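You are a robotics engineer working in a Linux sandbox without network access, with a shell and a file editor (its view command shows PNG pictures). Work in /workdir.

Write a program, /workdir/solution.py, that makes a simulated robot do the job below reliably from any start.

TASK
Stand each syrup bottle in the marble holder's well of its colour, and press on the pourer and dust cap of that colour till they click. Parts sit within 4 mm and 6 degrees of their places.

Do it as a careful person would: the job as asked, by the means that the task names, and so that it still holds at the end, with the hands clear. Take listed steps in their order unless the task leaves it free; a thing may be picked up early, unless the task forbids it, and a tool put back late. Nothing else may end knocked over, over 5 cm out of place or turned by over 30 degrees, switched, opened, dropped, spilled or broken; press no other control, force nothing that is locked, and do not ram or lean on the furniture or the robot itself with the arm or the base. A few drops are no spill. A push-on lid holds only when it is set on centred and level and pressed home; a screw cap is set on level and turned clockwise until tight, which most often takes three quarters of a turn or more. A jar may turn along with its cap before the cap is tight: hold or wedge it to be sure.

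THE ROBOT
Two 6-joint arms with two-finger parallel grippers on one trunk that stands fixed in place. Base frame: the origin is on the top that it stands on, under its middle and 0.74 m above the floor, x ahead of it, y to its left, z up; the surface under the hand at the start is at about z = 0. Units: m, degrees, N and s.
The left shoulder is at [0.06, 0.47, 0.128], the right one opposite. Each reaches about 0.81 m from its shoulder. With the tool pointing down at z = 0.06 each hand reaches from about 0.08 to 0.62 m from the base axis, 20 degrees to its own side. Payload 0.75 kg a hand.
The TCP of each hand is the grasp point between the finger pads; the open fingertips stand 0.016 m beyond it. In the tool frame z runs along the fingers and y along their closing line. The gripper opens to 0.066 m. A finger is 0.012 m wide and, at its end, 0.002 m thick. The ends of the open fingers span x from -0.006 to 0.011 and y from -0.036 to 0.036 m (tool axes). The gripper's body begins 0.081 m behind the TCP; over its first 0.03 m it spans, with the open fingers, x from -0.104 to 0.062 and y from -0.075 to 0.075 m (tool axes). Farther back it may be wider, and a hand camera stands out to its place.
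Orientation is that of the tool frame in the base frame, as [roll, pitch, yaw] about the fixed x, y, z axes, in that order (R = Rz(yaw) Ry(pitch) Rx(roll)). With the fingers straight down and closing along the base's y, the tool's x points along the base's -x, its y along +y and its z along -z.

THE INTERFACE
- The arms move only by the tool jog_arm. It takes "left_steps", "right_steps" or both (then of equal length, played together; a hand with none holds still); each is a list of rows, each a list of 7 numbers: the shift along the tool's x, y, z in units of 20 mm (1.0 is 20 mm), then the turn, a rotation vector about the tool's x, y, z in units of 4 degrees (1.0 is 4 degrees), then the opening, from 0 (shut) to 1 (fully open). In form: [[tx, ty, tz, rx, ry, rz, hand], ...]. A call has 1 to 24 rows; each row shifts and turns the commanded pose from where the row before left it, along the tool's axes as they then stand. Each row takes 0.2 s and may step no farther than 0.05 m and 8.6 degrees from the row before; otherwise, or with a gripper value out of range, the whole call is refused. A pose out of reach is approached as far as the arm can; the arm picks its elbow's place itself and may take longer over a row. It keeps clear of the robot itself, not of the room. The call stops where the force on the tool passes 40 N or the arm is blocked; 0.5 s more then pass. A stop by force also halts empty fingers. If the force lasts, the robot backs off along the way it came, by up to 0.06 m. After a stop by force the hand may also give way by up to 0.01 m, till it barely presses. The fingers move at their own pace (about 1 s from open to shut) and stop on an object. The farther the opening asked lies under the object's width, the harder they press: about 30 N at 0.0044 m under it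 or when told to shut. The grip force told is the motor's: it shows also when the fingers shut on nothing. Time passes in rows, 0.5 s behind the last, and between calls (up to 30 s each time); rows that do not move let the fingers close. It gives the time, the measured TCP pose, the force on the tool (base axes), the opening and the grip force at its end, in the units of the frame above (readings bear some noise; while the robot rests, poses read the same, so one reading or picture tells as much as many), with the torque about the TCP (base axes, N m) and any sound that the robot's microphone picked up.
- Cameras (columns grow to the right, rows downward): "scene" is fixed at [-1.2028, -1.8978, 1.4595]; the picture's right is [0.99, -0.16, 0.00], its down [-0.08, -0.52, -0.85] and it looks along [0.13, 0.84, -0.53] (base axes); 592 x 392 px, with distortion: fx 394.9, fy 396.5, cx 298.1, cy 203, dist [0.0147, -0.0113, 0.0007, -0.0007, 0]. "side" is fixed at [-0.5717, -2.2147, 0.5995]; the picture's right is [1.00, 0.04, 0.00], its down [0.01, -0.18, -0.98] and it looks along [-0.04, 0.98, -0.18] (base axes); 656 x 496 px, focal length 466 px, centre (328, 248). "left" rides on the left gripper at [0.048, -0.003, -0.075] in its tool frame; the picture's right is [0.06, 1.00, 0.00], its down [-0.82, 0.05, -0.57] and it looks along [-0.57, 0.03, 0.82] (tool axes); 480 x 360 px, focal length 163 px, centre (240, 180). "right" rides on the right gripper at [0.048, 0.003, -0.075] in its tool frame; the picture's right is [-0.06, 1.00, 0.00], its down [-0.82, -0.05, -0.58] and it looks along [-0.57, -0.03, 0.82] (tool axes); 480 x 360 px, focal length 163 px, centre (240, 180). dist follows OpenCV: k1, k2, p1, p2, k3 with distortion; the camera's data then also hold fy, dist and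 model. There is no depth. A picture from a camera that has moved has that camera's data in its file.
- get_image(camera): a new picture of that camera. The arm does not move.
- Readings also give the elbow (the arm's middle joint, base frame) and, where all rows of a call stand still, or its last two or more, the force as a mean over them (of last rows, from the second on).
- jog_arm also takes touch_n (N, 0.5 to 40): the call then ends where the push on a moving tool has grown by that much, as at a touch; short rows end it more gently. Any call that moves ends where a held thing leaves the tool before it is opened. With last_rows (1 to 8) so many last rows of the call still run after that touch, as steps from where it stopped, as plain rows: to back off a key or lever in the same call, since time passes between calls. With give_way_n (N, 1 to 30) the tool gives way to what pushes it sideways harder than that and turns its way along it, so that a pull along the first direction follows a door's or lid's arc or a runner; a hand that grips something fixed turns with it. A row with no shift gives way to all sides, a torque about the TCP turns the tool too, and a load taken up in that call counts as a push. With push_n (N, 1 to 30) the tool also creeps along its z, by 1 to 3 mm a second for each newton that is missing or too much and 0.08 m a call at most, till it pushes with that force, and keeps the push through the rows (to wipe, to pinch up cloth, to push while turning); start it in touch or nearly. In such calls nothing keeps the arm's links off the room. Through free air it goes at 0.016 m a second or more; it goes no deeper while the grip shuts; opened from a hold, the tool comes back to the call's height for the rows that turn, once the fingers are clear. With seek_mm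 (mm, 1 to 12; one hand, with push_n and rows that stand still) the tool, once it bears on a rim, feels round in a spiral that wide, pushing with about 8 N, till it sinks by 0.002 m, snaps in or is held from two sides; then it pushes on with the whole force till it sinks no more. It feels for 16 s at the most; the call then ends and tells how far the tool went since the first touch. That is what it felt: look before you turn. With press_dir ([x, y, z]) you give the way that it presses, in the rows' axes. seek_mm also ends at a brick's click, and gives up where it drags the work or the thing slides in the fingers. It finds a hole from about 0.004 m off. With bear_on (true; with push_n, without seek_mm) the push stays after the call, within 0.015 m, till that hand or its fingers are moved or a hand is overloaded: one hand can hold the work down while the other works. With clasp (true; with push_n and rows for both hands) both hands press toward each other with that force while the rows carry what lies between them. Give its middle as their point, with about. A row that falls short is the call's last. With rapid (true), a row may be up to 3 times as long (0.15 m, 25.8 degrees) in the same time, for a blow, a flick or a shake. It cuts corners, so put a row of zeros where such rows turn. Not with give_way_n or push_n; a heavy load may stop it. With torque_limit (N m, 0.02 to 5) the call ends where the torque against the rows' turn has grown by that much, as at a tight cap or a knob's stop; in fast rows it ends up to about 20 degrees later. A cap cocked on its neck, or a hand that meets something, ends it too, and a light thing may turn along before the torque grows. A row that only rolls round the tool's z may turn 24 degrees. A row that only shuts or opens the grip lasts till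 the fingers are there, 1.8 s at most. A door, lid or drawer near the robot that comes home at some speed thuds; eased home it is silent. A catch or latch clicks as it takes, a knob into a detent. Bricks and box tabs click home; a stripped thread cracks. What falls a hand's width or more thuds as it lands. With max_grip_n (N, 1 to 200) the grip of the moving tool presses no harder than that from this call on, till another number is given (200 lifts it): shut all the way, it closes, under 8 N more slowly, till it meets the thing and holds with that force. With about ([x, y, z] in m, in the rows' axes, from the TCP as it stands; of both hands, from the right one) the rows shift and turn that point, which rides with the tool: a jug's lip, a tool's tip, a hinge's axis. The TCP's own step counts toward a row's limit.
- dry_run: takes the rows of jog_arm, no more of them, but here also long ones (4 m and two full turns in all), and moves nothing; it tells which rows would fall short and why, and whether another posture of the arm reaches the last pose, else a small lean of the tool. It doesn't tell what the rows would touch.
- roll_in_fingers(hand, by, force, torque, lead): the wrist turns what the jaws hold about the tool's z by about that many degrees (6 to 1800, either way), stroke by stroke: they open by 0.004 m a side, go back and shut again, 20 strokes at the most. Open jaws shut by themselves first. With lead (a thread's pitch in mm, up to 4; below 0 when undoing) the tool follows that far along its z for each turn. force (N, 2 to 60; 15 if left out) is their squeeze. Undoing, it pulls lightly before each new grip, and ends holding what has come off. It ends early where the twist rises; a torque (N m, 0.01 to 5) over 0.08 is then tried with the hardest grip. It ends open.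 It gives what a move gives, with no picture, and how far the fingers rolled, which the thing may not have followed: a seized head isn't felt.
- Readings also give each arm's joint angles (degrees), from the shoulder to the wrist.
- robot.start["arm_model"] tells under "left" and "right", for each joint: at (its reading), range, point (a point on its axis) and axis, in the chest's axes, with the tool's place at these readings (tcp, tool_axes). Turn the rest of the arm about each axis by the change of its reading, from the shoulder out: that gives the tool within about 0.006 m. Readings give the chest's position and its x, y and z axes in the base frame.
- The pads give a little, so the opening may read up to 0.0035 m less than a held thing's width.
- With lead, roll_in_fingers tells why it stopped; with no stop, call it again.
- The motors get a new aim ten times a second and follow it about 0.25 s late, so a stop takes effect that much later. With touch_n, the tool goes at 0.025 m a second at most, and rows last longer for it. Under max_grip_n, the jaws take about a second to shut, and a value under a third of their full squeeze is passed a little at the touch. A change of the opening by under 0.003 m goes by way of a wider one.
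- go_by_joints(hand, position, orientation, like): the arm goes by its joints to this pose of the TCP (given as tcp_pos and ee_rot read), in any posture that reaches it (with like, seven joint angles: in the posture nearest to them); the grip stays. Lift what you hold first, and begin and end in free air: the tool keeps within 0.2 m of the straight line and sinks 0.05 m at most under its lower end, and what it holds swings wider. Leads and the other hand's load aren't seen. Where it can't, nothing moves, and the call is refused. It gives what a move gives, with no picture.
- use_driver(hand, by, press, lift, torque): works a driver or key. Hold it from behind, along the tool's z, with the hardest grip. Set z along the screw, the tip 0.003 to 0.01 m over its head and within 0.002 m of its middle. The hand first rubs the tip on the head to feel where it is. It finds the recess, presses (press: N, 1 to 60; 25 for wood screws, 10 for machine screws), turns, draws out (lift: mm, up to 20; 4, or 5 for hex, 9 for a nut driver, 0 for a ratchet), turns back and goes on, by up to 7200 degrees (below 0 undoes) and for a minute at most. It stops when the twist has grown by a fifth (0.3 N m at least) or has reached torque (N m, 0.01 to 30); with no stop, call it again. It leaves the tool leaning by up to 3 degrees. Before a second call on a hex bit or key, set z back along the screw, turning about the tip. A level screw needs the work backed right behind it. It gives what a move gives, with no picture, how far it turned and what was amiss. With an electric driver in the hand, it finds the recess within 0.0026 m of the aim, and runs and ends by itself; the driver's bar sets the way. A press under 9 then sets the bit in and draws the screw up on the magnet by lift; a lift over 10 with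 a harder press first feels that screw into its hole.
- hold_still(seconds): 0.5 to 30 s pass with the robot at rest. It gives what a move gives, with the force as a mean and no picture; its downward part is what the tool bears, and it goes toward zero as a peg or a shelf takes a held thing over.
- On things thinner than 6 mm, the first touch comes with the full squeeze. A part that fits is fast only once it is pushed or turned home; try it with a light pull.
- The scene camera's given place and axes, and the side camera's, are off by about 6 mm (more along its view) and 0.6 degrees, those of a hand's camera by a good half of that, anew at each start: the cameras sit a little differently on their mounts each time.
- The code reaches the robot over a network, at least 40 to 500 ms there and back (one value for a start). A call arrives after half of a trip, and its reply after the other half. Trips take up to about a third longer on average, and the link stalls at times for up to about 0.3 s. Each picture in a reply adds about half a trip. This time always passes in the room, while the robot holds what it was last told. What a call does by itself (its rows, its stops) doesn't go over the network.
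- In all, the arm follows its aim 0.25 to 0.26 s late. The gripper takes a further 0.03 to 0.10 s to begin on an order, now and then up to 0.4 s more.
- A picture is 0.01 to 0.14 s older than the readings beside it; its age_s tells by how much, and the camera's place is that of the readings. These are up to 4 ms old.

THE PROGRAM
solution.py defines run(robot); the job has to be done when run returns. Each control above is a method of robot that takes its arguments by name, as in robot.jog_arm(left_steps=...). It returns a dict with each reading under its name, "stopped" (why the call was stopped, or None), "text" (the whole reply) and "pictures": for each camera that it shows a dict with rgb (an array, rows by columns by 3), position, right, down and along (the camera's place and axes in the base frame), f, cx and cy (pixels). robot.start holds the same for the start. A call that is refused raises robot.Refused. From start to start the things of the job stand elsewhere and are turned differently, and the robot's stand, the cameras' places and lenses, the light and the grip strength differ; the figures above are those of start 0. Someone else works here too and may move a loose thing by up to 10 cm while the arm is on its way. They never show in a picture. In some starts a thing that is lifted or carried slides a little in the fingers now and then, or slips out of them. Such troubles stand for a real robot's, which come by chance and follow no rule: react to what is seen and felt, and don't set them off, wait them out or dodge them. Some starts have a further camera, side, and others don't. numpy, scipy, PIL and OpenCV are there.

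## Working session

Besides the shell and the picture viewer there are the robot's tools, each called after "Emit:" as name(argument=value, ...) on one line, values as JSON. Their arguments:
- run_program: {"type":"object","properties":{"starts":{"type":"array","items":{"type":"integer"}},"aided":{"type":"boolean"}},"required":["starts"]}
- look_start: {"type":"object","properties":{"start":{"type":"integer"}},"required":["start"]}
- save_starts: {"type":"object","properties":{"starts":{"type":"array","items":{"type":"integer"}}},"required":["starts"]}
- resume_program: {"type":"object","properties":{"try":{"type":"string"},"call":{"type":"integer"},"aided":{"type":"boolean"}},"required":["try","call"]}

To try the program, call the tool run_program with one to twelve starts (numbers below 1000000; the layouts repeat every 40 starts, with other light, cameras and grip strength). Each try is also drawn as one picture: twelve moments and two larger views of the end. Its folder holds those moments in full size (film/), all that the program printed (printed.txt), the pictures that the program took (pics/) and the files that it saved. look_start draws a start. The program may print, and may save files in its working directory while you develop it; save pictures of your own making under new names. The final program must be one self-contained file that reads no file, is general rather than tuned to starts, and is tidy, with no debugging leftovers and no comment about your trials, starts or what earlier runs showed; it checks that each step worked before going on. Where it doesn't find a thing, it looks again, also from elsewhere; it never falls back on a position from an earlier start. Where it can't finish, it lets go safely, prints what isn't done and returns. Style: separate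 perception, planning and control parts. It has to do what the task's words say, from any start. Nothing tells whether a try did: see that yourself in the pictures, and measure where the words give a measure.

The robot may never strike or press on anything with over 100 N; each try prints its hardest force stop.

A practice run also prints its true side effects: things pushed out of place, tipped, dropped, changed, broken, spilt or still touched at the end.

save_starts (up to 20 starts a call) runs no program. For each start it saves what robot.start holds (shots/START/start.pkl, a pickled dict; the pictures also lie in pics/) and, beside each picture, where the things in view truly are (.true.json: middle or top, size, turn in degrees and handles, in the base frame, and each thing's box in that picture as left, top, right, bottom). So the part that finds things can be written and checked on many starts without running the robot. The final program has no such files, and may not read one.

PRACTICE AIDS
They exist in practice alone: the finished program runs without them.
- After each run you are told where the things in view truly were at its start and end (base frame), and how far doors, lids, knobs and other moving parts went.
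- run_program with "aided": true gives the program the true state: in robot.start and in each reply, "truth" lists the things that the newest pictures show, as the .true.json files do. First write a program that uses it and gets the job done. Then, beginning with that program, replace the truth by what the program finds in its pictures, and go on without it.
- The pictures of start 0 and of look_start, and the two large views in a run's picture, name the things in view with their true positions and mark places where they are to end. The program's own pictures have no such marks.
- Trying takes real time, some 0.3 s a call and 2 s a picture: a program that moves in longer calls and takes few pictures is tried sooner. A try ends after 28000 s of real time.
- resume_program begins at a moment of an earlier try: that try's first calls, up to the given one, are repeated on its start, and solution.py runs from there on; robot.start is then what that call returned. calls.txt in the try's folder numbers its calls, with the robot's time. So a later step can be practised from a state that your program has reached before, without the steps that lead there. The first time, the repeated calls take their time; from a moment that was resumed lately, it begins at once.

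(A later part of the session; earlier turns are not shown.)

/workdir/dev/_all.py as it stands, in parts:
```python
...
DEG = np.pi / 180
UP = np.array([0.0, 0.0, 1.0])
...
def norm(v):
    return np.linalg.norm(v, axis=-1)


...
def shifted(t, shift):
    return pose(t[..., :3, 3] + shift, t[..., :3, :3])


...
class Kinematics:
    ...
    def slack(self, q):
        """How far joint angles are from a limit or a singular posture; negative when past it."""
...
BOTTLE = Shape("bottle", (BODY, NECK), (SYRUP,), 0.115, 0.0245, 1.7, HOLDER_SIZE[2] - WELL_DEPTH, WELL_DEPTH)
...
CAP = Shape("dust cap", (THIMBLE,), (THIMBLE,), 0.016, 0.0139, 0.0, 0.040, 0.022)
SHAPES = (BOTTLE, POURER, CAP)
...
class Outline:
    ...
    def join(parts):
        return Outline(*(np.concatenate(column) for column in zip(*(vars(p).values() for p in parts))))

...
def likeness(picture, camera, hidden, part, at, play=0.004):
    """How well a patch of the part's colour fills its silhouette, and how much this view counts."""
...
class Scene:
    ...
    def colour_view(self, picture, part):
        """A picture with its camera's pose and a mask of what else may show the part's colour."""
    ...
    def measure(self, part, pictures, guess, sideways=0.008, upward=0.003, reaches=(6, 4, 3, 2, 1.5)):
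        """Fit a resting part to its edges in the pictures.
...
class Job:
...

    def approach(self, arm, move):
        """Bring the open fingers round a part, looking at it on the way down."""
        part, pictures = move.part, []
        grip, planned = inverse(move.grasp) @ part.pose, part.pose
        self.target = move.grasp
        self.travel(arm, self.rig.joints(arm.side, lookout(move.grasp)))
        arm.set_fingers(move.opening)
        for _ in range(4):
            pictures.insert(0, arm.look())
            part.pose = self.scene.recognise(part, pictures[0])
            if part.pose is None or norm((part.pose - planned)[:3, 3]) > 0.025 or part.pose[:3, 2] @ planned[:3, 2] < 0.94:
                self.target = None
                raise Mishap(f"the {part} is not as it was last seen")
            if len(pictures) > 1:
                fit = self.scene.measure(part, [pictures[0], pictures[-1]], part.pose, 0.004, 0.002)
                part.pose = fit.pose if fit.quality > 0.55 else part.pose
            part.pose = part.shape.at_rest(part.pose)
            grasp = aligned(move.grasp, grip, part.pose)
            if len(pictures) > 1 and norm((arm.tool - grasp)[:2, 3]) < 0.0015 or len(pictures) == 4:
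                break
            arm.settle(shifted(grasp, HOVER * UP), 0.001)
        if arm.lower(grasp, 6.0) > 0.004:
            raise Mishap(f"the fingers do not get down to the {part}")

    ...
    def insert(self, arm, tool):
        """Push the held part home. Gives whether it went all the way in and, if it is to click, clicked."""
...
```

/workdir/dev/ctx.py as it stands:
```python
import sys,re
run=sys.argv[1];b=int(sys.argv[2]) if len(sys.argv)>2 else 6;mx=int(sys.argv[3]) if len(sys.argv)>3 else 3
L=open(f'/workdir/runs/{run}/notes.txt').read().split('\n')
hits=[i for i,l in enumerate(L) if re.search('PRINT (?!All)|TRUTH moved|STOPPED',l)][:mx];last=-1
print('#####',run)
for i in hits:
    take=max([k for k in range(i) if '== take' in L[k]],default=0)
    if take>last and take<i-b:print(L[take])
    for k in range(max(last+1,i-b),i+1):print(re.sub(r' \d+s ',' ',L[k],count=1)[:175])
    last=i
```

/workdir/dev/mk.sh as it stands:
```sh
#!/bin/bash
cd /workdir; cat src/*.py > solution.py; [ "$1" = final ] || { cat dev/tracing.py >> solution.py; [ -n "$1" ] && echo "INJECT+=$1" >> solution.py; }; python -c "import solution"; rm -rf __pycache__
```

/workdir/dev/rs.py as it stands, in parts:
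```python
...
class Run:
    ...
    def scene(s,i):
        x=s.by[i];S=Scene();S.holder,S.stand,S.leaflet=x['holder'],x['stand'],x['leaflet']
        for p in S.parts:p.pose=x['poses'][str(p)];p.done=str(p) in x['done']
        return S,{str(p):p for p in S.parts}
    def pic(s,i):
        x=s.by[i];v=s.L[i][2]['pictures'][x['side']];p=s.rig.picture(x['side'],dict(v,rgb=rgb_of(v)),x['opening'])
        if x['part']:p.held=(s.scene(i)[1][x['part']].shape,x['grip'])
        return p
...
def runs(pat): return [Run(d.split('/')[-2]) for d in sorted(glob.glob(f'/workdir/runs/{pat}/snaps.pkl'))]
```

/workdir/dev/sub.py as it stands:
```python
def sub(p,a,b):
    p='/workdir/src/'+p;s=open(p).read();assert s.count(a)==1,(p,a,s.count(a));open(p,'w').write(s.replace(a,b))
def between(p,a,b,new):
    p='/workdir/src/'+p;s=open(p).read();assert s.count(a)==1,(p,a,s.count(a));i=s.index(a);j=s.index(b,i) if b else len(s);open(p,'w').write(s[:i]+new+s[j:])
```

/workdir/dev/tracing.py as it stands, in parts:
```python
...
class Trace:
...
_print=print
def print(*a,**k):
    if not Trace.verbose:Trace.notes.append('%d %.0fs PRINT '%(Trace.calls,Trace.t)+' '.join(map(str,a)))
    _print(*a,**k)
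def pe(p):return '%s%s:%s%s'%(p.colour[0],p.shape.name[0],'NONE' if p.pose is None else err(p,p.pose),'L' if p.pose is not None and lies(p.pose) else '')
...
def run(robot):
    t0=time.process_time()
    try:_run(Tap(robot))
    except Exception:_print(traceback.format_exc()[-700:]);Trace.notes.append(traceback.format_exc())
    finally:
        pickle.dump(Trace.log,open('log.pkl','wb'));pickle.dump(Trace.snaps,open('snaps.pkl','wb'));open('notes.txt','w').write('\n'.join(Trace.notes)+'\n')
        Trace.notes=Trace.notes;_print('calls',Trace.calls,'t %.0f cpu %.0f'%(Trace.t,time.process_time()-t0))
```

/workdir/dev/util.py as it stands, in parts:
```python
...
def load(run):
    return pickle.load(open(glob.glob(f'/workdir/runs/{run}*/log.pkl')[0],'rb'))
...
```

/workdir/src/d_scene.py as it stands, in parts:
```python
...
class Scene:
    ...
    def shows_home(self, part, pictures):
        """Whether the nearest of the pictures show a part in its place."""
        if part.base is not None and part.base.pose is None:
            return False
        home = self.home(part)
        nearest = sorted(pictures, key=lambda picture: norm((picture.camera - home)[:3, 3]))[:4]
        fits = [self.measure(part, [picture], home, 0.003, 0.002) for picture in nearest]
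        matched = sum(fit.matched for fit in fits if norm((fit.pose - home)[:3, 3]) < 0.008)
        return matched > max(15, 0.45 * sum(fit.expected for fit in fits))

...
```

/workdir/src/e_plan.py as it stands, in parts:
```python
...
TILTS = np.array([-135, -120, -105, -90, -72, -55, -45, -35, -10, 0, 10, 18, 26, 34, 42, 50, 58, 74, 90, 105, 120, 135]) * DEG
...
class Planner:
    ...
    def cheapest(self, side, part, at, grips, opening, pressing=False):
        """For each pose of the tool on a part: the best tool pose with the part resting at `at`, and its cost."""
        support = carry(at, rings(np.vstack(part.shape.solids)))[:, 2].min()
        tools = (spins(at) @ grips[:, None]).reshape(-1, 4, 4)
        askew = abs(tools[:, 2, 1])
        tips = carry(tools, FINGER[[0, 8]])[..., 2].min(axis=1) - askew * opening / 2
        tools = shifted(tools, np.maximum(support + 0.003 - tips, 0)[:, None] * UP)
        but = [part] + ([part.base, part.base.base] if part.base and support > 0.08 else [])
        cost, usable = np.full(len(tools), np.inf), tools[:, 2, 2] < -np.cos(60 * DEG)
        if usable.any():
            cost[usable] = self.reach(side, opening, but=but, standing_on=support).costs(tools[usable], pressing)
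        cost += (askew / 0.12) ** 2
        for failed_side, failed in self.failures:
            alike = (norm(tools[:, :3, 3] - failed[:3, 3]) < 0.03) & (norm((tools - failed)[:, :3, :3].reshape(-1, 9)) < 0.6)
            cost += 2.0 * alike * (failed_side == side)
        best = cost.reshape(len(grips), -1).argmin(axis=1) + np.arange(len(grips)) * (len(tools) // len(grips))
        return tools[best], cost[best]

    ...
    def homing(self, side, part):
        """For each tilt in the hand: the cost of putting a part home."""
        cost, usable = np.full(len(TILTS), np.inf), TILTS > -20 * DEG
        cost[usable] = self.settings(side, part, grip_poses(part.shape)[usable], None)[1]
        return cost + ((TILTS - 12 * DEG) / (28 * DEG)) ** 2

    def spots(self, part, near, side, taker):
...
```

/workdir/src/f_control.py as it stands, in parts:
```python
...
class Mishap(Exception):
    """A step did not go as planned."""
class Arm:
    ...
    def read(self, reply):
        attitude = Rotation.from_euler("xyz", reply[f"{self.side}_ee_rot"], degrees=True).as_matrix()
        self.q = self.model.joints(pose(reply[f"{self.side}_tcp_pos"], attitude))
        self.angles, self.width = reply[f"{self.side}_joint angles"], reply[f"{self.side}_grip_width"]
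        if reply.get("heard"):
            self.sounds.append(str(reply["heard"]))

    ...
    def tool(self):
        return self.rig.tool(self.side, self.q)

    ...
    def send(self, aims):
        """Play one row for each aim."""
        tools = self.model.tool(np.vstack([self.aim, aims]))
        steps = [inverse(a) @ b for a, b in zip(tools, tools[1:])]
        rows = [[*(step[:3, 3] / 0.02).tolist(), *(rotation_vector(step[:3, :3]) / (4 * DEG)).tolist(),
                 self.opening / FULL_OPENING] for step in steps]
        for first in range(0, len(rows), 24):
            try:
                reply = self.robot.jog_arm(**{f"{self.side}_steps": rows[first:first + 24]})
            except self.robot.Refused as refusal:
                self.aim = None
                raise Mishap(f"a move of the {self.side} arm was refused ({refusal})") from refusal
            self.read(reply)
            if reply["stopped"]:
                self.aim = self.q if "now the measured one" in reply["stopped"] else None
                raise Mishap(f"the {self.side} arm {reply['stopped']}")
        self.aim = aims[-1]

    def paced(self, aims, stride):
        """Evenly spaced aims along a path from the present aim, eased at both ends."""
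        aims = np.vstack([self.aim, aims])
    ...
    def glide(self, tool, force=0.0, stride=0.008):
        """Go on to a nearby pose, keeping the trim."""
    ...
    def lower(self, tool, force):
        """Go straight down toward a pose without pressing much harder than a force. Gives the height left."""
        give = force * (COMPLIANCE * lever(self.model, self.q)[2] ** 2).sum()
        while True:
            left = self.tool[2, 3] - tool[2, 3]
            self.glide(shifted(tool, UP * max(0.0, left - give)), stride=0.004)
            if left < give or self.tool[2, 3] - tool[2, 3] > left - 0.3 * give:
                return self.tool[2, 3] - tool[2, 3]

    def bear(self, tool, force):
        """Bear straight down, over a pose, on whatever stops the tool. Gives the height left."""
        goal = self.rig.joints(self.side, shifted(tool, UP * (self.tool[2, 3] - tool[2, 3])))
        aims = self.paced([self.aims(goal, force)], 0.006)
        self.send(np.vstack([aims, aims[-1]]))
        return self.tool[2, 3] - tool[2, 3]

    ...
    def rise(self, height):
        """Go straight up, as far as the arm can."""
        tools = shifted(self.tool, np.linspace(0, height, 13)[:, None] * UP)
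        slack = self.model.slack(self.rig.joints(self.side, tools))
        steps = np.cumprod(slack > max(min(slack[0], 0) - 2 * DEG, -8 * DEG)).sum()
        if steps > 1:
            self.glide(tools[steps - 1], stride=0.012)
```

View /workdir/dev/v.png

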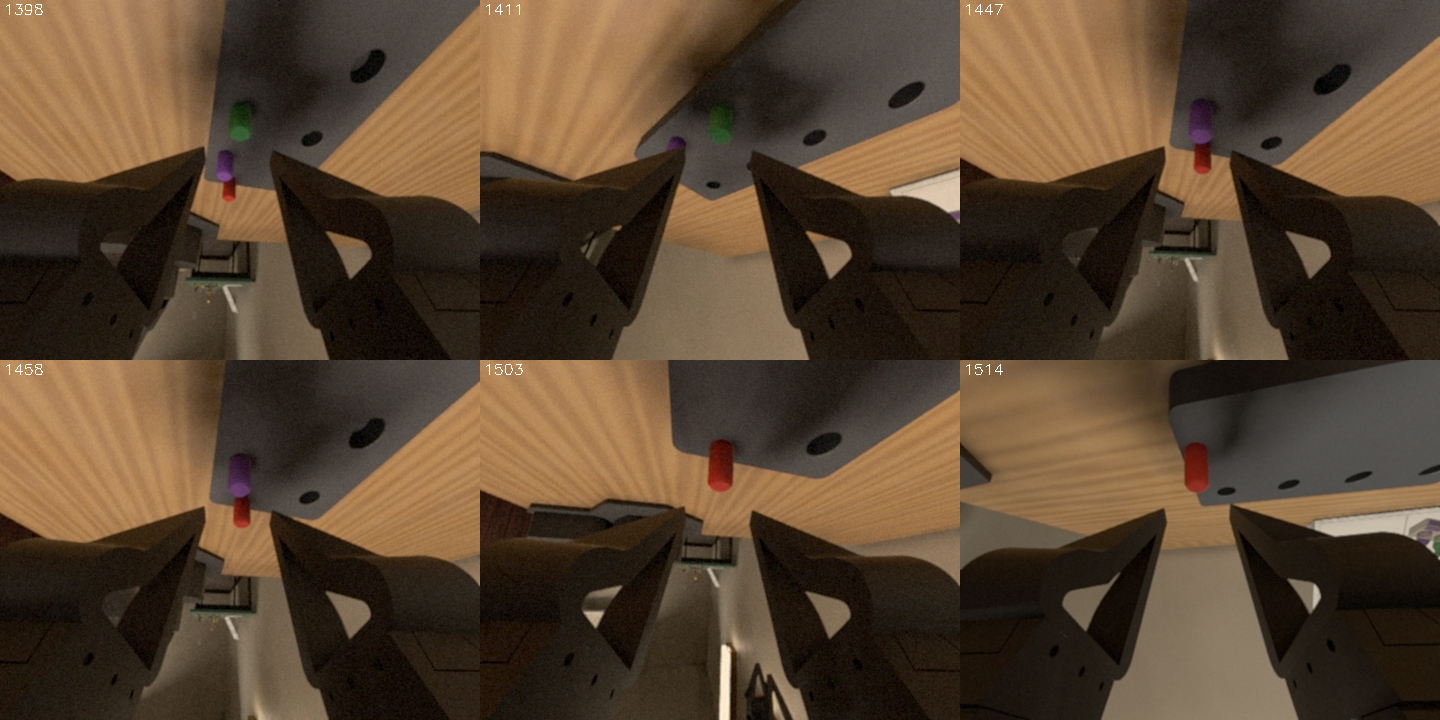

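```bash
cd /workdir && python - <<'E'
import sys;sys.path.insert(0,'dev')
from sub import *
sub('f_control.py','''                raise Mishap(f"the {self.side} arm {reply['stopped']}")
''','''                raise Mishap(f"the {self.side} arm {reply['stopped']}")
            if "out of reach" in reply["text"]:
                self.aim = None
                raise Mishap(f"the {self.side} arm cannot reach that far")
''')
between('f_control.py','        while True:\n            left = self.tool','    def bear','''        left = self.tool[2, 3] - tool[2, 3]
        while True:
            self.glide(shifted(tool, UP * max(0.0, left - give)), stride=0.004)
            before, left = left, self.tool[2, 3] - tool[2, 3]
            if before < give or left > before - 0.3 * give:
                break
        if 0.002 < left < 0.6 * give:  # friction alone may hold it up by so much
            self.glide(shifted(tool, -left * UP), stride=0.004)
        return self.tool[2, 3] - tool[2, 3]

''')
sub('f_control.py','slack > max(min(slack[0], 0) - 2 * DEG, -8 * DEG)','slack > max(min(slack[0], 0) - 1 * DEG, -8 * DEG)')
sub('e_plan.py','''            alike = (norm(tools[:, :3, 3] - failed[:3, 3]) < 0.03) & (norm((tools - failed)[:, :3, :3].reshape(-1, 9)) < 0.6)
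            cost += 2.0 * alike * (failed_side == side)
''','''            if failed_side == side:
                turned = norm((tools - failed)[:, :3, :3].reshape(-1, 9))
                cost += 3.0 * (norm((tools - failed)[:, :3, 3]) < 0.03) * np.exp(-(turned / 0.9) ** 2)
''')
sub('e_plan.py','''        return cost + ((TILTS - 12 * DEG) / (28 * DEG)) ** 2
''','''        if part.shape is BOTTLE:  # the hand's camera has to see the label to tell how the bottle hangs
            cost += np.maximum(1 - TILTS / (10 * DEG), 0) ** 2
        return cost + ((TILTS - 12 * DEG) / (28 * DEG)) ** 2
''')
s=open('dev/tracing.py').read()
s=s.replace('''    if not Trace.verbose:Trace.notes.append('%d %.0fs PRINT '%(Trace.calls,Trace.t)+' '.join(map(str,a)))
    _print(*a,**k)''','''    Trace.notes.append('%d %.0fs PRINT '%(Trace.calls,Trace.t)+' '.join(map(str,a)))''')
s=s.replace("Trace.notes=Trace.notes;_print(","P=[n for n in Trace.notes if 'PRINT' in n];_print(len(P)-1,'remarks;',P[-1].split('PRINT ')[1] if P else '',")
open('dev/tracing.py','w').write(s)
E
dev/mk.sh "[('insert','pourer'),('carry_to','bottle'),('put_home','dust cap')]"
```

```text
(no output)
```

Emit:
run_program(starts=[28,1,5,16], aided=true)

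```text
start 28: the program ran to its end; ended at 1285 s after 599 calls; force stops 0; side effects: none; picture: runs/016_start28/film.png
truly, at the start (base frame, m): marble bottle holder middle [0.093, 0.217, 0.021], turned 32.0 degrees; blood orange syrup bottle middle [0.263, 0.446, 0.063], turned -89.0 degrees; lemon syrup bottle middle [-0.046, 0.378, 0.063], turned -15.0 degrees; mint syrup bottle middle [0.329, 0.558, 0.063], turned -127.0 degrees; blackcurrant syrup bottle middle [0.355, 0.471, 0.063], turned -143.0 degrees; red pourer middle [0.242, -0.342, 0.031], turned -144.0 degrees; yellow pourer middle [0.444, -0.093, 0.031], turned -150.0 degrees; green pourer middle [0.327, -0.035, 0.013], turned 90.0 degrees; purple pourer middle [0.083, 0.048, 0.031], turned -171.0 degrees; syrup leaflet middle [0.51, 0.178, 0.133], turned -87.0 degrees
truly, at the end (base frame, m): marble bottle holder middle [0.093, 0.217, 0.021], turned 32.0 degrees; blood orange syrup bottle middle [-0.008, 0.166, 0.077], turned 163.0 degrees; lemon syrup bottle middle [0.057, 0.206, 0.077], turned -75.0 degrees; mint syrup bottle middle [0.121, 0.248, 0.077], turned 147.0 degrees; blackcurrant syrup bottle middle [0.185, 0.288, 0.077], turned 157.0 degrees; red pourer middle [-0.008, 0.166, 0.154], turned 11.0 degrees; red dust cap middle [-0.008, 0.166, 0.177], turned -29.0 degrees; yellow pourer middle [0.057, 0.206, 0.154], turned -126.0 degrees; yellow dust cap middle [0.057, 0.206, 0.177], turned 30.0 degrees; green pourer middle [0.121, 0.248, 0.154], turned -146.0 degrees; green dust cap middle [0.121, 0.248, 0.177], turned -151.0 degrees; purple pourer middle [0.185, 0.288, 0.154], turned -127.0 degrees; syrup leaflet middle [0.51, 0.178, 0.133], turned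 -87.0 degrees
2 remarks; All parts are in their places. calls 599 t 1284 cpu 70

start 1: the program ran to its end; ended at 881 s after 504 calls; force stops 0; side effects: none; picture: runs/016_start1/film.png
truly, at the start (base frame, m): marble bottle holder middle [0.314, 0.033, 0.021], turned -85.0 degrees; blood orange syrup bottle middle [0.335, 0.254, 0.063], turned 56.0 degrees; lemon syrup bottle middle [0.132, 0.09, 0.063], turned -8.0 degrees; mint syrup bottle middle [0.234, 0.251, 0.063], turned -94.0 degrees; blackcurrant syrup bottle middle [0.14, 0.264, 0.063], turned 136.0 degrees; red pourer middle [0.439, 0.117, 0.031], turned 42.0 degrees; red dust cap middle [0.285, -0.318, 0.04], turned 88.0 degrees; yellow pourer middle [0.078, -0.058, 0.031], turned 82.0 degrees; yellow dust cap middle [0.361, -0.185, 0.04], turned 9.0 degrees; green pourer middle [0.171, -0.279, 0.031], turned 167.0 degrees; green dust cap middle [0.287, -0.26, 0.04], turned 88.0 degrees; purple pourer middle [0.444, -0.236, 0.031], turned -5.0 degrees; purple dust cap middle [0.275, -0.348, 0.04], turned 146.0 degrees; pourer stand middle [0.316, -0.29, 0.013], turned -92.0 degrees; syrup leaflet middle [0.6, 0.118, 0.133], turned -92.0 degrees
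truly, at the end (base frame, m): marble bottle holder middle [0.314, 0.033, 0.021], turned -85.0 degrees; blood orange syrup bottle middle [0.315, 0.148, 0.077], turned 44.0 degrees; lemon syrup bottle middle [0.32, 0.074, 0.077], turned 15.0 degrees; mint syrup bottle middle [0.328, -0.004, 0.077], turned -117.0 degrees; blackcurrant syrup bottle middle [0.335, -0.079, 0.077], turned 86.0 degrees; red pourer middle [0.315, 0.148, 0.154], turned 29.0 degrees; red dust cap middle [0.315, 0.148, 0.177], turned 28.0 degrees; yellow pourer middle [0.32, 0.074, 0.154], turned 61.0 degrees; yellow dust cap middle [0.32, 0.074, 0.177], turned -6.0 degrees; green pourer middle [0.328, -0.004, 0.154], turned 107.0 degrees; green dust cap middle [0.328, -0.004, 0.177], turned 99.0 degrees; purple pourer middle [0.335, -0.079, 0.154], turned 33.0 degrees; purple dust cap middle [0.335, -0.079, 0.177], turned -159.0 degrees; pourer stand middle [0.316, -0.29, 0.013], turned -92.0 degrees
2 remarks; All parts are in their places. calls 504 t 881 cpu 44

start 5: the program ran to its end; ended at 874 s after 521 calls; force stops 0; side effects: none; picture: runs/016_start5/film.png
truly, at the start (base frame, m): marble bottle holder middle [0.265, 0.036, 0.021], turned -78.0 degrees; blood orange syrup bottle middle [0.346, 0.298, 0.063], turned -136.0 degrees; lemon syrup bottle middle [0.571, 0.365, 0.063], turned -36.0 degrees; mint syrup bottle middle [0.276, 0.468, 0.063], turned 179.0 degrees; blackcurrant syrup bottle middle [0.186, 0.341, 0.063], turned 168.0 degrees; red pourer middle [0.385, 0.053, 0.031], turned -60.0 degrees; red dust cap middle [0.284, -0.278, 0.04], turned -166.0 degrees; yellow pourer middle [0.443, -0.233, 0.031], turned -149.0 degrees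; yellow dust cap middle [0.321, -0.244, 0.04], turned -36.0 degrees; green pourer middle [0.386, -0.068, 0.031], turned -132.0 degrees; green dust cap middle [0.359, -0.334, 0.04], turned 86.0 degrees; purple pourer middle [0.214, -0.239, 0.031], turned 61.0 degrees; purple dust cap middle [0.304, -0.336, 0.04], turned -107.0 degrees; pourer stand middle [0.318, -0.265, 0.013], turned -90.0 degrees; syrup leaflet middle [0.575, 0.026, 0.133], turned -98.0 degrees
truly, at the end (base frame, m): marble bottle holder middle [0.265, 0.036, 0.021], turned -78.0 degrees; blood orange syrup bottle middle [0.252, 0.15, 0.077], turned -172.0 degrees; lemon syrup bottle middle [0.266, 0.076, 0.077], turned -85.0 degrees; mint syrup bottle middle [0.283, 0.0, 0.077], turned 120.0 degrees; blackcurrant syrup bottle middle [0.301, -0.072, 0.077], turned 84.0 degrees; red pourer middle [0.252, 0.15, 0.154], turned -96.0 degrees; red dust cap middle [0.252, 0.15, 0.177], turned 122.0 degrees; yellow pourer middle [0.266, 0.076, 0.154], turned -114.0 degrees; yellow dust cap middle [0.266, 0.076, 0.177], turned -3.0 degrees; green pourer middle [0.283, 0.0, 0.154], turned 156.0 degrees; green dust cap middle [0.283, 0.0, 0.177], turned 123.0 degrees; purple pourer middle [0.301, -0.072, 0.154], turned 35.0 degrees; purple dust cap middle [0.301, -0.072, 0.177], turned -138.0 degrees; pourer stand middle [0.318, -0.265, 0.013], turned -90.0 degrees
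3 remarks; All parts are in their places. calls 521 t 874 cpu 43

start 16: the program ran to its end; ended at 1107 s after 555 calls; force stops 0; side effects: none; picture: runs/016_start16/film.png
truly, at the start (base frame, m): marble bottle holder middle [0.282, -0.004, 0.021], turned 2.0 degrees; blood orange syrup bottle middle [0.329, 0.163, 0.063], turned -51.0 degrees; lemon syrup bottle middle [0.187, 0.182, 0.063], turned -60.0 degrees; mint syrup bottle middle [0.348, 0.358, 0.063], turned 135.0 degrees; blackcurrant syrup bottle middle [0.536, 0.147, 0.063], turned -158.0 degrees; red pourer middle [0.337, -0.156, 0.031], turned -131.0 degrees; red dust cap middle [0.424, -0.404, 0.04], turned -2.0 degrees; yellow pourer middle [0.25, -0.274, 0.031], turned 54.0 degrees; yellow dust cap middle [0.417, -0.441, 0.04], turned -13.0 degrees; green pourer middle [0.172, -0.1, 0.031], turned -5.0 degrees; green dust cap middle [0.367, -0.388, 0.04], turned -174.0 degrees; purple pourer middle [0.039, -0.115, 0.031], turned -2.0 degrees; purple dust cap middle [0.351, -0.485, 0.04], turned 95.0 degrees; pourer stand middle [0.374, -0.395, 0.013], turned -85.0 degrees; syrup leaflet middle [0.579, -0.134, 0.133], turned -86.0 degrees
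truly, at the end (base frame, m): marble bottle holder middle [0.282, -0.004, 0.021], turned 2.0 degrees; blood orange syrup bottle middle [0.168, 0.004, 0.077], turned -86.0 degrees; lemon syrup bottle middle [0.244, 0.004, 0.077], turned -60.0 degrees; mint syrup bottle middle [0.32, 0.009, 0.077], turned 34.0 degrees; blackcurrant syrup bottle middle [0.398, 0.011, 0.077], turned 154.0 degrees; red pourer middle [0.168, 0.004, 0.154], turned -76.0 degrees; red dust cap middle [0.168, 0.004, 0.177], turned 25.0 degrees; yellow pourer middle [0.244, 0.004, 0.154], turned 90.0 degrees; yellow dust cap middle [0.244, 0.004, 0.177], turned 0.0 degrees; green pourer middle [0.32, 0.009, 0.154], turned 28.0 degrees; green dust cap middle [0.32, 0.009, 0.177], turned -126.0 degrees; purple pourer middle [0.398, 0.011, 0.154], turned -51.0 degrees; purple dust cap middle [0.398, 0.011, 0.177], turned 139.0 degrees; pourer stand middle [0.374, -0.395, 0.013], turned -85.0 degrees
5 remarks; All parts are in their places. calls 555 t 1107 cpu 47
```

```bash
cd /workdir; for s in 28 1 5 16; do echo "# $s"; grep -h "PRINT\|INJECT\|TRUTH\|FIND\|HOME\|holder from\|STOPP\|thud" runs/016_start$s/notes.txt | cut -c1-150; done
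```

```text
# 28
34 62s holder from 5 of 14 (6.6,-3.1,0.0)
49 106s holder from 6 of 6 (6.9,-3.0,0.0)
62 138s holder from 6 of 6 (7.2,-2.8,0.0)
77 181s INJECTED holder
81 191s holder from 1 of 1 (7.0,-2.6,0.0)
81 191s PRINT Trying another way: the holder is not where it was.
260 545s INJECTED drop
439 926s INJECTED drop
440 932s PRINT Trying another way: the yellow dust cap has left the fingers.
449 955s FIND 3 yd:e(-6,4,4)L
599 1284s PRINT All parts are in their places.
# 1
34 50s holder from 7 of 14 (0.7,3.0,0.0)
48 82s holder from 6 of 6 (0.8,2.9,0.0)
62 117s holder from 6 of 6 (0.6,2.8,0.0)
76 154s INJECTED holder
78 157s holder from 1 of 1 (0.5,3.3,0.0)
78 157s PRINT Trying another way: the holder is not where it was.
224 403s INJECTED drop
353 618s INJECTED drop
355 624s PRINT Trying another way: the purple dust cap has left the fingers.
364 641s FIND 3 pd:e(3,-1,-1)
504 881s PRINT All parts are in their places.
# 5
34 49s holder from 7 of 14 (5.3,-0.9,0.0)
47 78s holder from 6 of 6 (5.2,-0.7,0.0)
62 113s holder from 6 of 6 (6.5,-0.4,0.0)
79 158s INJECTED holder
82 161s holder from 1 of 1 (6.4,0.4,0.0)
82 161s PRINT Trying another way: the holder is not where it was.
232 401s INJECTED drop
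358 597s INJECTED drop
359 601s PRINT Trying another way: the purple dust cap has left the fingers.
368 619s FIND 3 pd:e(1,-3,-1)
398 668s PRINT The purple dust cap did not go in; lining it up again.
521 874s PRINT All parts are in their places.
# 16
34 58s holder from 7 of 14 (-0.7,0.5,0.0)
49 98s holder from 6 of 6 (-0.9,0.9,0.0)
65 142s holder from 6 of 6 (-1.2,0.7,0.0)
79 184s INJECTED holder
81 188s holder from 1 of 1 (-1.2,0.8,0.0)
81 188s PRINT Trying another way: the holder is not where it was.
154 319s STOPPED stopped in row 9 (left hand): the held thing left the tool; the commanded pose is now the measured one
154 319s PRINT Trying another way: the left arm stopped in row 9 (left hand): the held thing left the tool; the commanded pose is now the measured one
163 340s FIND 3 gb:e(-1,0,-0)
250 502s INJECTED drop
384 752s INJECTED drop
386 760s PRINT Trying another way: the red dust cap has left the fingers.
395 780s HOME? red dust cap 3 True
395 780s FIND 3 rd:e(-257,408,136)
399 791s PRINT Trying another way: the red dust cap is not as it was last seen.
407 810s FIND 3 rd:e(3,-6,-7)L
512 1019s PRINT Trying another way: the red dust cap is not as it was last seen.
555 1107s PRINT All parts are in their places.
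```

```bash
cd /workdir/dev && cat > home2.py <<'E'
from rs import *
import collections,sys
rows=[]
for R in runs(sys.argv[1]):
    for x in R.S:
        if x['by'] not in('release','visit','approach') or x['i']%2 and x['by']=='approach':continue
        i=x['i'];S,P=R.scene(i);p=None
        for part in S.parts:
            if part.base is not None and not part.base.done or S.holder is None:continue
            if part.shape is BOTTLE and i%3:continue
            home=S.home(part);p=p or R.pic(i);d=norm((p.camera-home)[:3,3])
            if d>.6:continue
            f=S.measure(part,[p],home,.003,.002)
            if f.expected<12:continue
            sc,w=likeness(*S.colour_view(p,part),part,f.pose,.001)
            rows.append((SHAPES.index(part.shape),part.done,d,f.quality*(norm((f.pose-home)[:3,3])<.008),f.expected,sc,w,i,R.name))
pickle.dump(rows,open(sys.argv[2],'wb'))
E
export OMP_NUM_THREADS=1; python home2.py '016*' /tmp/h1.pkl & python home2.py '015_start[237]?' /tmp/h2.pkl; wait; cat > t1.py <<'E'
from rs import *
rows=pickle.load(open('/tmp/h1.pkl','rb'))+pickle.load(open('/tmp/h2.pkl','rb'))
A=np.array([r[:7] for r in rows],float)
for s in range(3):
  for lo,hi in((0,.16),(.16,.22),(.22,.3),(.3,.4),(.4,.6)):
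    for done in(1,0):
        k=(A[:,0]==s)&(A[:,1]==done)&(A[:,2]>lo)&(A[:,2]<=hi)
        if k.any():print(SHAPES[s].name,lo,'there ' if done else 'absent',k.sum(),np.percentile(A[k,3],[0,5,25,50,75,95,100]),np.percentile(A[k,5],[0,5,50,95,100]))
E
python t1.py
```

```text
bottle 0 there  1 [0.64 0.64 0.64 0.64 0.64 0.64 0.64] [0. 0. 0. 0. 0.]
bottle 0.16 there  5 [0.77 0.78 0.83 0.85 0.87 0.93 0.95] [0.   0.   0.   0.65 0.68]
bottle 0.22 there  52 [0.33 0.44 0.71 0.82 0.89 0.97 1.  ] [0.   0.26 0.73 0.85 0.91]
bottle 0.22 absent 29 [0.   0.1  0.12 0.19 0.24 0.31 0.39] [0. 0. 0. 0. 0.]
bottle 0.3 there  78 [0.22 0.39 0.6  0.77 0.85 0.94 1.  ] [0.   0.13 0.68 0.85 0.87]
bottle 0.3 absent 98 [0.   0.   0.08 0.18 0.25 0.42 0.51] [-0.    0.    0.    0.01  0.11]
bottle 0.4 there  10 [0.64 0.64 0.67 0.7  0.79 0.98 1.  ] [0.3  0.49 0.78 0.91 0.93]
bottle 0.4 absent 52 [0.   0.   0.   0.09 0.18 0.23 0.36] [0.   0.   0.   0.   0.14]
pourer 0 there  17 [0.34 0.52 0.79 0.85 0.87 0.93 0.95] [0.   0.   0.79 0.92 0.94]
pourer 0 absent 37 [0.   0.03 0.12 0.16 0.23 0.27 0.28] [0.   0.   0.   0.   0.04]
pourer 0.16 there  116 [0.59 0.69 0.8  0.87 0.91 0.96 1.  ] [0.   0.   0.25 0.81 0.93]
pourer 0.16 absent 44 [0.   0.   0.09 0.12 0.18 0.3  0.32] [-0.    0.    0.    0.02  0.02]
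pourer 0.22 there  116 [0.59 0.73 0.82 0.87 0.91 0.96 1.  ] [0.   0.   0.5  0.88 0.91]
pourer 0.22 absent 31 [0.   0.04 0.07 0.13 0.14 0.24 0.26] [0. 0. 0. 0. 0.]
pourer 0.3 there  56 [0.75 0.77 0.83 0.89 0.92 0.95 1.  ] [0.   0.   0.59 0.89 0.92]
pourer 0.3 absent 15 [0.   0.07 0.1  0.11 0.17 0.21 0.22] [0. 0. 0. 0. 0.]
pourer 0.4 there  17 [0.79 0.81 0.86 0.91 0.93 0.97 1.  ] [0.  0.  0.  0.8 0.8]
pourer 0.4 absent 4 [0.   0.   0.   0.01 0.04 0.07 0.08] [0. 0. 0. 0. 0.]
dust cap 0 there  18 [0.61 0.66 0.7  0.75 0.79 0.85 1.  ] [0.6  0.64 0.88 0.95 0.97]
dust cap 0 absent 52 [0.   0.09 0.16 0.2  0.23 0.32 0.44] [0.   0.   0.   0.07 0.09]
dust cap 0.16 there  63 [0.43 0.47 0.62 0.72 0.79 0.83 1.  ] [0.   0.29 0.8  0.94 0.96]
dust cap 0.16 absent 46 [0.   0.1  0.22 0.27 0.43 0.59 0.96] [0.   0.   0.   0.06 0.11]
dust cap 0.22 there  52 [0.3  0.63 0.73 0.8  0.84 0.91 1.  ] [0.   0.   0.67 0.92 0.94]
dust cap 0.22 absent 28 [0.   0.   0.26 0.31 0.41 0.53 0.72] [0.   0.   0.   0.1  0.14]
dust cap 0.3 there  18 [0.69 0.72 0.81 0.85 0.89 1.   1.  ] [0.   0.   0.46 0.81 0.95]
dust cap 0.3 absent 13 [0.   0.   0.   0.36 0.39 0.44 0.44] [0.   0.   0.   0.3  0.46]
dust cap 0.4 there  2 [0.91 0.92 0.93 0.95 0.97 0.98 0.98] [0.12 0.14 0.37 0.59 0.62]
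dust cap 0.4 absent 11 [0.   0.   0.   0.05 0.31 0.42 0.43] [0. 0. 0. 0. 0.]
```

```bash
cd /workdir/dev && cat > t1.py <<'E'
from rs import *
rows=pickle.load(open('/tmp/h1.pkl','rb'))+pickle.load(open('/tmp/h2.pkl','rb'))
A=np.array([r[:7] for r in rows],float)
k=(A[:,0]==2)
for done in(1,0):
    m=k&(A[:,1]==done);print(done,m.sum(),(A[m,6]>.15).sum(),np.percentile(A[m&(A[:,6]>.15),5],[0,2,5,25,50,95,98,100]))
for r in rows:
    if r[0]==2 and (not r[1] and (r[3]>.55 or r[5]>.2) or r[1] and r[5]<.4):print(np.array(r[1:7],float),r[7:])
E
python t1.py
```

```text
1 153 6 [0.83 0.84 0.84 0.86 0.88 0.94 0.94 0.94]
0 150 10 [0.   0.   0.   0.   0.02 0.29 0.39 0.46]
[ 0.    0.2   0.96 27.    0.    0.  ] (399, '016_start1')
[ 1.    0.27  0.81 88.    0.    0.  ] (501, '016_start1')
[ 1.    0.3   0.73 88.    0.    0.  ] (501, '016_start1')
[ 0.    0.19  0.59 27.    0.    0.  ] (327, '016_start16')
[ 0.    0.23  0.72 25.    0.    0.  ] (395, '016_start16')
[ 1.    0.26  0.75 52.    0.    0.  ] (546, '016_start16')
[ 1.    0.33  0.93 42.    0.    0.  ] (546, '016_start16')
[ 1.    0.27  0.81 86.    0.    0.  ] (554, '016_start16')
[ 1.    0.33  0.81 88.    0.    0.  ] (554, '016_start16')
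[ 1.    0.25  1.   22.    0.04  0.  ] (593, '016_start28')
[ 1.    0.22  0.53 60.    0.3   0.  ] (593, '016_start28')
[ 1.    0.21  0.43 54.    0.04  0.  ] (593, '016_start28')
[ 1.    0.29  0.82 73.    0.19  0.  ] (598, '016_start28')
[ 0.    0.2   0.57 40.    0.    0.  ] (446, '016_start5')
[ 1.    0.34  1.   54.    0.08  0.  ] (517, '016_start5')
[ 1.    0.27  0.8  87.    0.    0.  ] (520, '016_start5')
[ 1.    0.28  0.83 86.    0.    0.  ] (520, '016_start5')
[ 1.    0.31  0.85 89.    0.    0.  ] (520, '016_start5')
[ 1.    0.28  0.83 88.    0.35  0.  ] (531, '015_start20')
[ 1.    0.27  0.93 59.    0.29  0.  ] (534, '015_start20')
[ 1.    0.29  0.8  87.    0.    0.  ] (534, '015_start20')
[ 1.    0.32  0.69 87.    0.    0.  ] (534, '015_start20')
[ 0.    0.2   0.71 17.    0.    0.  ] (1389, '015_start28')
[ 0.    0.34  0.43 72.    0.46  0.19] (1496, '015_start28')
[ 1.    0.26  0.3  30.    0.    0.  ] (1558, '015_start28')
[ 1.    0.18  0.6  43.    0.28  0.  ] (1558, '015_start28')
[ 1.    0.36  0.97 67.    0.32  0.  ] (1560, '015_start28')
[ 1.    0.18  0.44 27.    0.    0.  ] (1563, '015_start28')
[ 1.    0.27  0.9  87.    0.    0.  ] (1563, '015_start28')
[ 1.    0.19  0.69 64.    0.4   0.  ] (1565, '015_start28')
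[ 1.    0.4   0.91 47.    0.12  0.  ] (1567, '015_start28')
[ 1.    0.24  0.9  88.    0.    0.  ] (1570, '015_start28')
[ 1.    0.33  1.   21.    0.    0.  ] (464, '015_start29')
[ 1.    0.26  0.78 79.    0.23  0.  ] (469, '015_start29')
[ 1.    0.26  0.82 80.    0.32  0.  ] (469, '015_start29')
[ 1.    0.28  0.89 70.    0.34  0.  ] (469, '015_start29')
[ 1.    0.22  0.8  84.    0.    0.  ] (491, '015_start31')
[ 1.    0.26  1.   61.    0.23  0.  ] (493, '015_start31')
[ 1.    0.31  0.9  88.    0.    0.  ] (496, '015_start31')
[ 1.    0.25  0.7  84.    0.27  0.  ] (496, '015_start31')
```

```bash
cd /workdir && python - <<'E'
import sys;sys.path.insert(0,'dev')
from sub import *
sub('d_scene.py','return matched > max(15, 0.45 * sum(fit.expected for fit in fits))','return matched > 14 + 0.43 * sum(fit.expected for fit in fits)')
E
cd dev; cat > t1.py <<'E'
from rs import *
rows=pickle.load(open('/tmp/h1.pkl','rb'))+pickle.load(open('/tmp/h2.pkl','rb'))
A=np.array([r[:7] for r in rows],float)
for s in range(3):
  for done in(1,0):
    m=(A[:,0]==s)&(A[:,1]==done);ok=A[m,3]*A[m,4]>14+.43*A[m,4];near=A[m,2]<.25
    print(s,done,m.sum(),ok.mean().round(3),ok[near].mean().round(3))
for R in runs('01[456]*'):
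    xs=[x for x in R.S[-3:]];S,P=R.scene(xs[-1]['i']);pics=[R.pic(x['i']) for x in xs]
    if xs[0]['by'] not in('visit','tour') or len(xs[0]['done'])<12:continue
    print(R.name,[str(p) for p in S.parts if not S.shows_home(p,pics)])
E
python t1.py | paste -sd' '
```

```text
0 1 146 0.548 0.7 0 0 179 0.0 0.0 1 1 322 0.925 0.932 1 0 131 0.0 0.0 2 1 153 0.843 0.781 2 0 150 0.007 0.009 015_start10 [] 015_start13 ['yellow bottle'] 015_start20 [] 015_start28 ['red bottle', 'green bottle'] 015_start29 ['purple bottle'] 015_start3 [] 015_start31 ['purple bottle'] 015_start7 [] 016_start1 [] 016_start16 [] 016_start28 ['red bottle', 'purple bottle'] 016_start5 []
```

```bash
cd /workdir && python dev/ctx.py 016_start16 5 9 | sed -n '8,70p'; python dev/ctx.py 016_start5 8 4 | tail -12
```

```text
81 PRINT Trying another way: the holder is not where it was.
135 284s == take green bottle left at (347,361,124) slope 10 cost 1 
144  recognise green bottle e(-2,-1,2) lean 0
144  measure green bottle 2 q0.87/179 d(0.1,0.1,-0.1) e(-2,-1,2)
149  lowered in 5 (-0.6,0.4,-0.3) 
151  gripped hold(2.5,-0.0,7.9) ax(-10.2,-0.1) -> hold(3.1,0.0,8.0) ax(-10.1,-0.1) w 24.4 e(-2,-0,2)
153  held hold(3.0,0.0,8.1) ax(-9.9,-0.1) q0.85/100 w 24.4 e(-2,-0,2) lean 1 T1
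154 STOPPED stopped in row 9 (left hand): the held thing left the tool; the commanded pose is now the measured one
154 PRINT Trying another way: the left arm stopped in row 9 (left hand): the held thing left the tool; the commanded pose is now the measured one.
365 721s == take red dust cap right at (424,-402,51) slope 10 cost 1 
378  lowered in 5 (-0.0,1.1,-0.8) 
380  gripped hold(3.7,0.0,7.7) ax(-9.8,0.1) -> hold(2.6,-0.0,7.7) ax(-10.1,0.3) w 14.3 e(1,1,-1)
382  held hold(2.6,-0.0,7.7) ax(-10.1,0.3) q1.00/34 w 14.3 e(1,1,0) lean 1 T0
384 INJECTED drop
386 carried final (167,5,187) slope 10 q (77,19,72,-1,79,-6)
386 PRINT Trying another way: the red dust cap has left the fingers.
395 HOME? red dust cap 3 True
395 FIND 3 rd:e(-257,408,136)
395 == take red dust cap left at (167,2,188) slope 10 cost 1 
399  recognise red dust cap None
399 PRINT Trying another way: the red dust cap is not as it was last seen.
504 heard snap
504  bear 6 (-1.5,-0.1,2.7) TRUE(0,0,0) tilt 0
508  released TRUE(0,0,0) tilt 0
508 == take red dust cap right at (430,-420,40) slope 48 cost 7 L
512  recognise red dust cap e(1,2,-1) lean 0
512 PRINT Trying another way: the red dust cap is not as it was last seen.
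359 carried final (306,-72,186) slope 10 q (58,14,80,1,77,1)
359 PRINT Trying another way: the purple dust cap has left the fingers.
368 619s == take purple dust cap right at (314,-339,51) slope 10 cost 1 
389  held hold(1.7,-0.8,10.1) ax(-10.5,-0.3) q1.00/34 w 14.7 e(2,-2,-2) lean 0 T1
389  measure purple pourer 1 q0.85/100 d(0.5,-0.4,-0.2) e(-1,-2,-0)
392  settled in 3 (-0.2,0.2,0.1)
393  held hold(1.7,-0.8,10.1) ax(-10.5,-0.3) q1.00/34 w 14.7 e(2,-1,-3) lean 0 T1
393  measure purple pourer 2 q0.79/190 d(0.4,-0.3,0.6) e(-1,-1,1)
393  over TRUE(-3,0,36) tilt 1
397  lowered in 4 (-0.2,2.3,19.0) TRUE(-4,2,21) tilt 1
398  bear 6.0 (-1.6,0.9,18.8) TRUE(-5,2,21) tilt 1
398 PRINT The purple dust cap did not go in; lining it up again.
```

```bash
cd /workdir && python - <<'E'
import sys;sys.path.insert(0,'dev')
from sub import *
sub('d_scene.py','return matched > 14 + 0.43 * sum(fit.expected for fit in fits)','''doubt = 12 if part.shape is CAP else 0  # a bare pourer's boss looks a little like a cap
        return matched - doubt > max(15, 0.45 * sum(fit.expected for fit in fits))''')
E
dev/mk.sh
```

```text
(no output)
```

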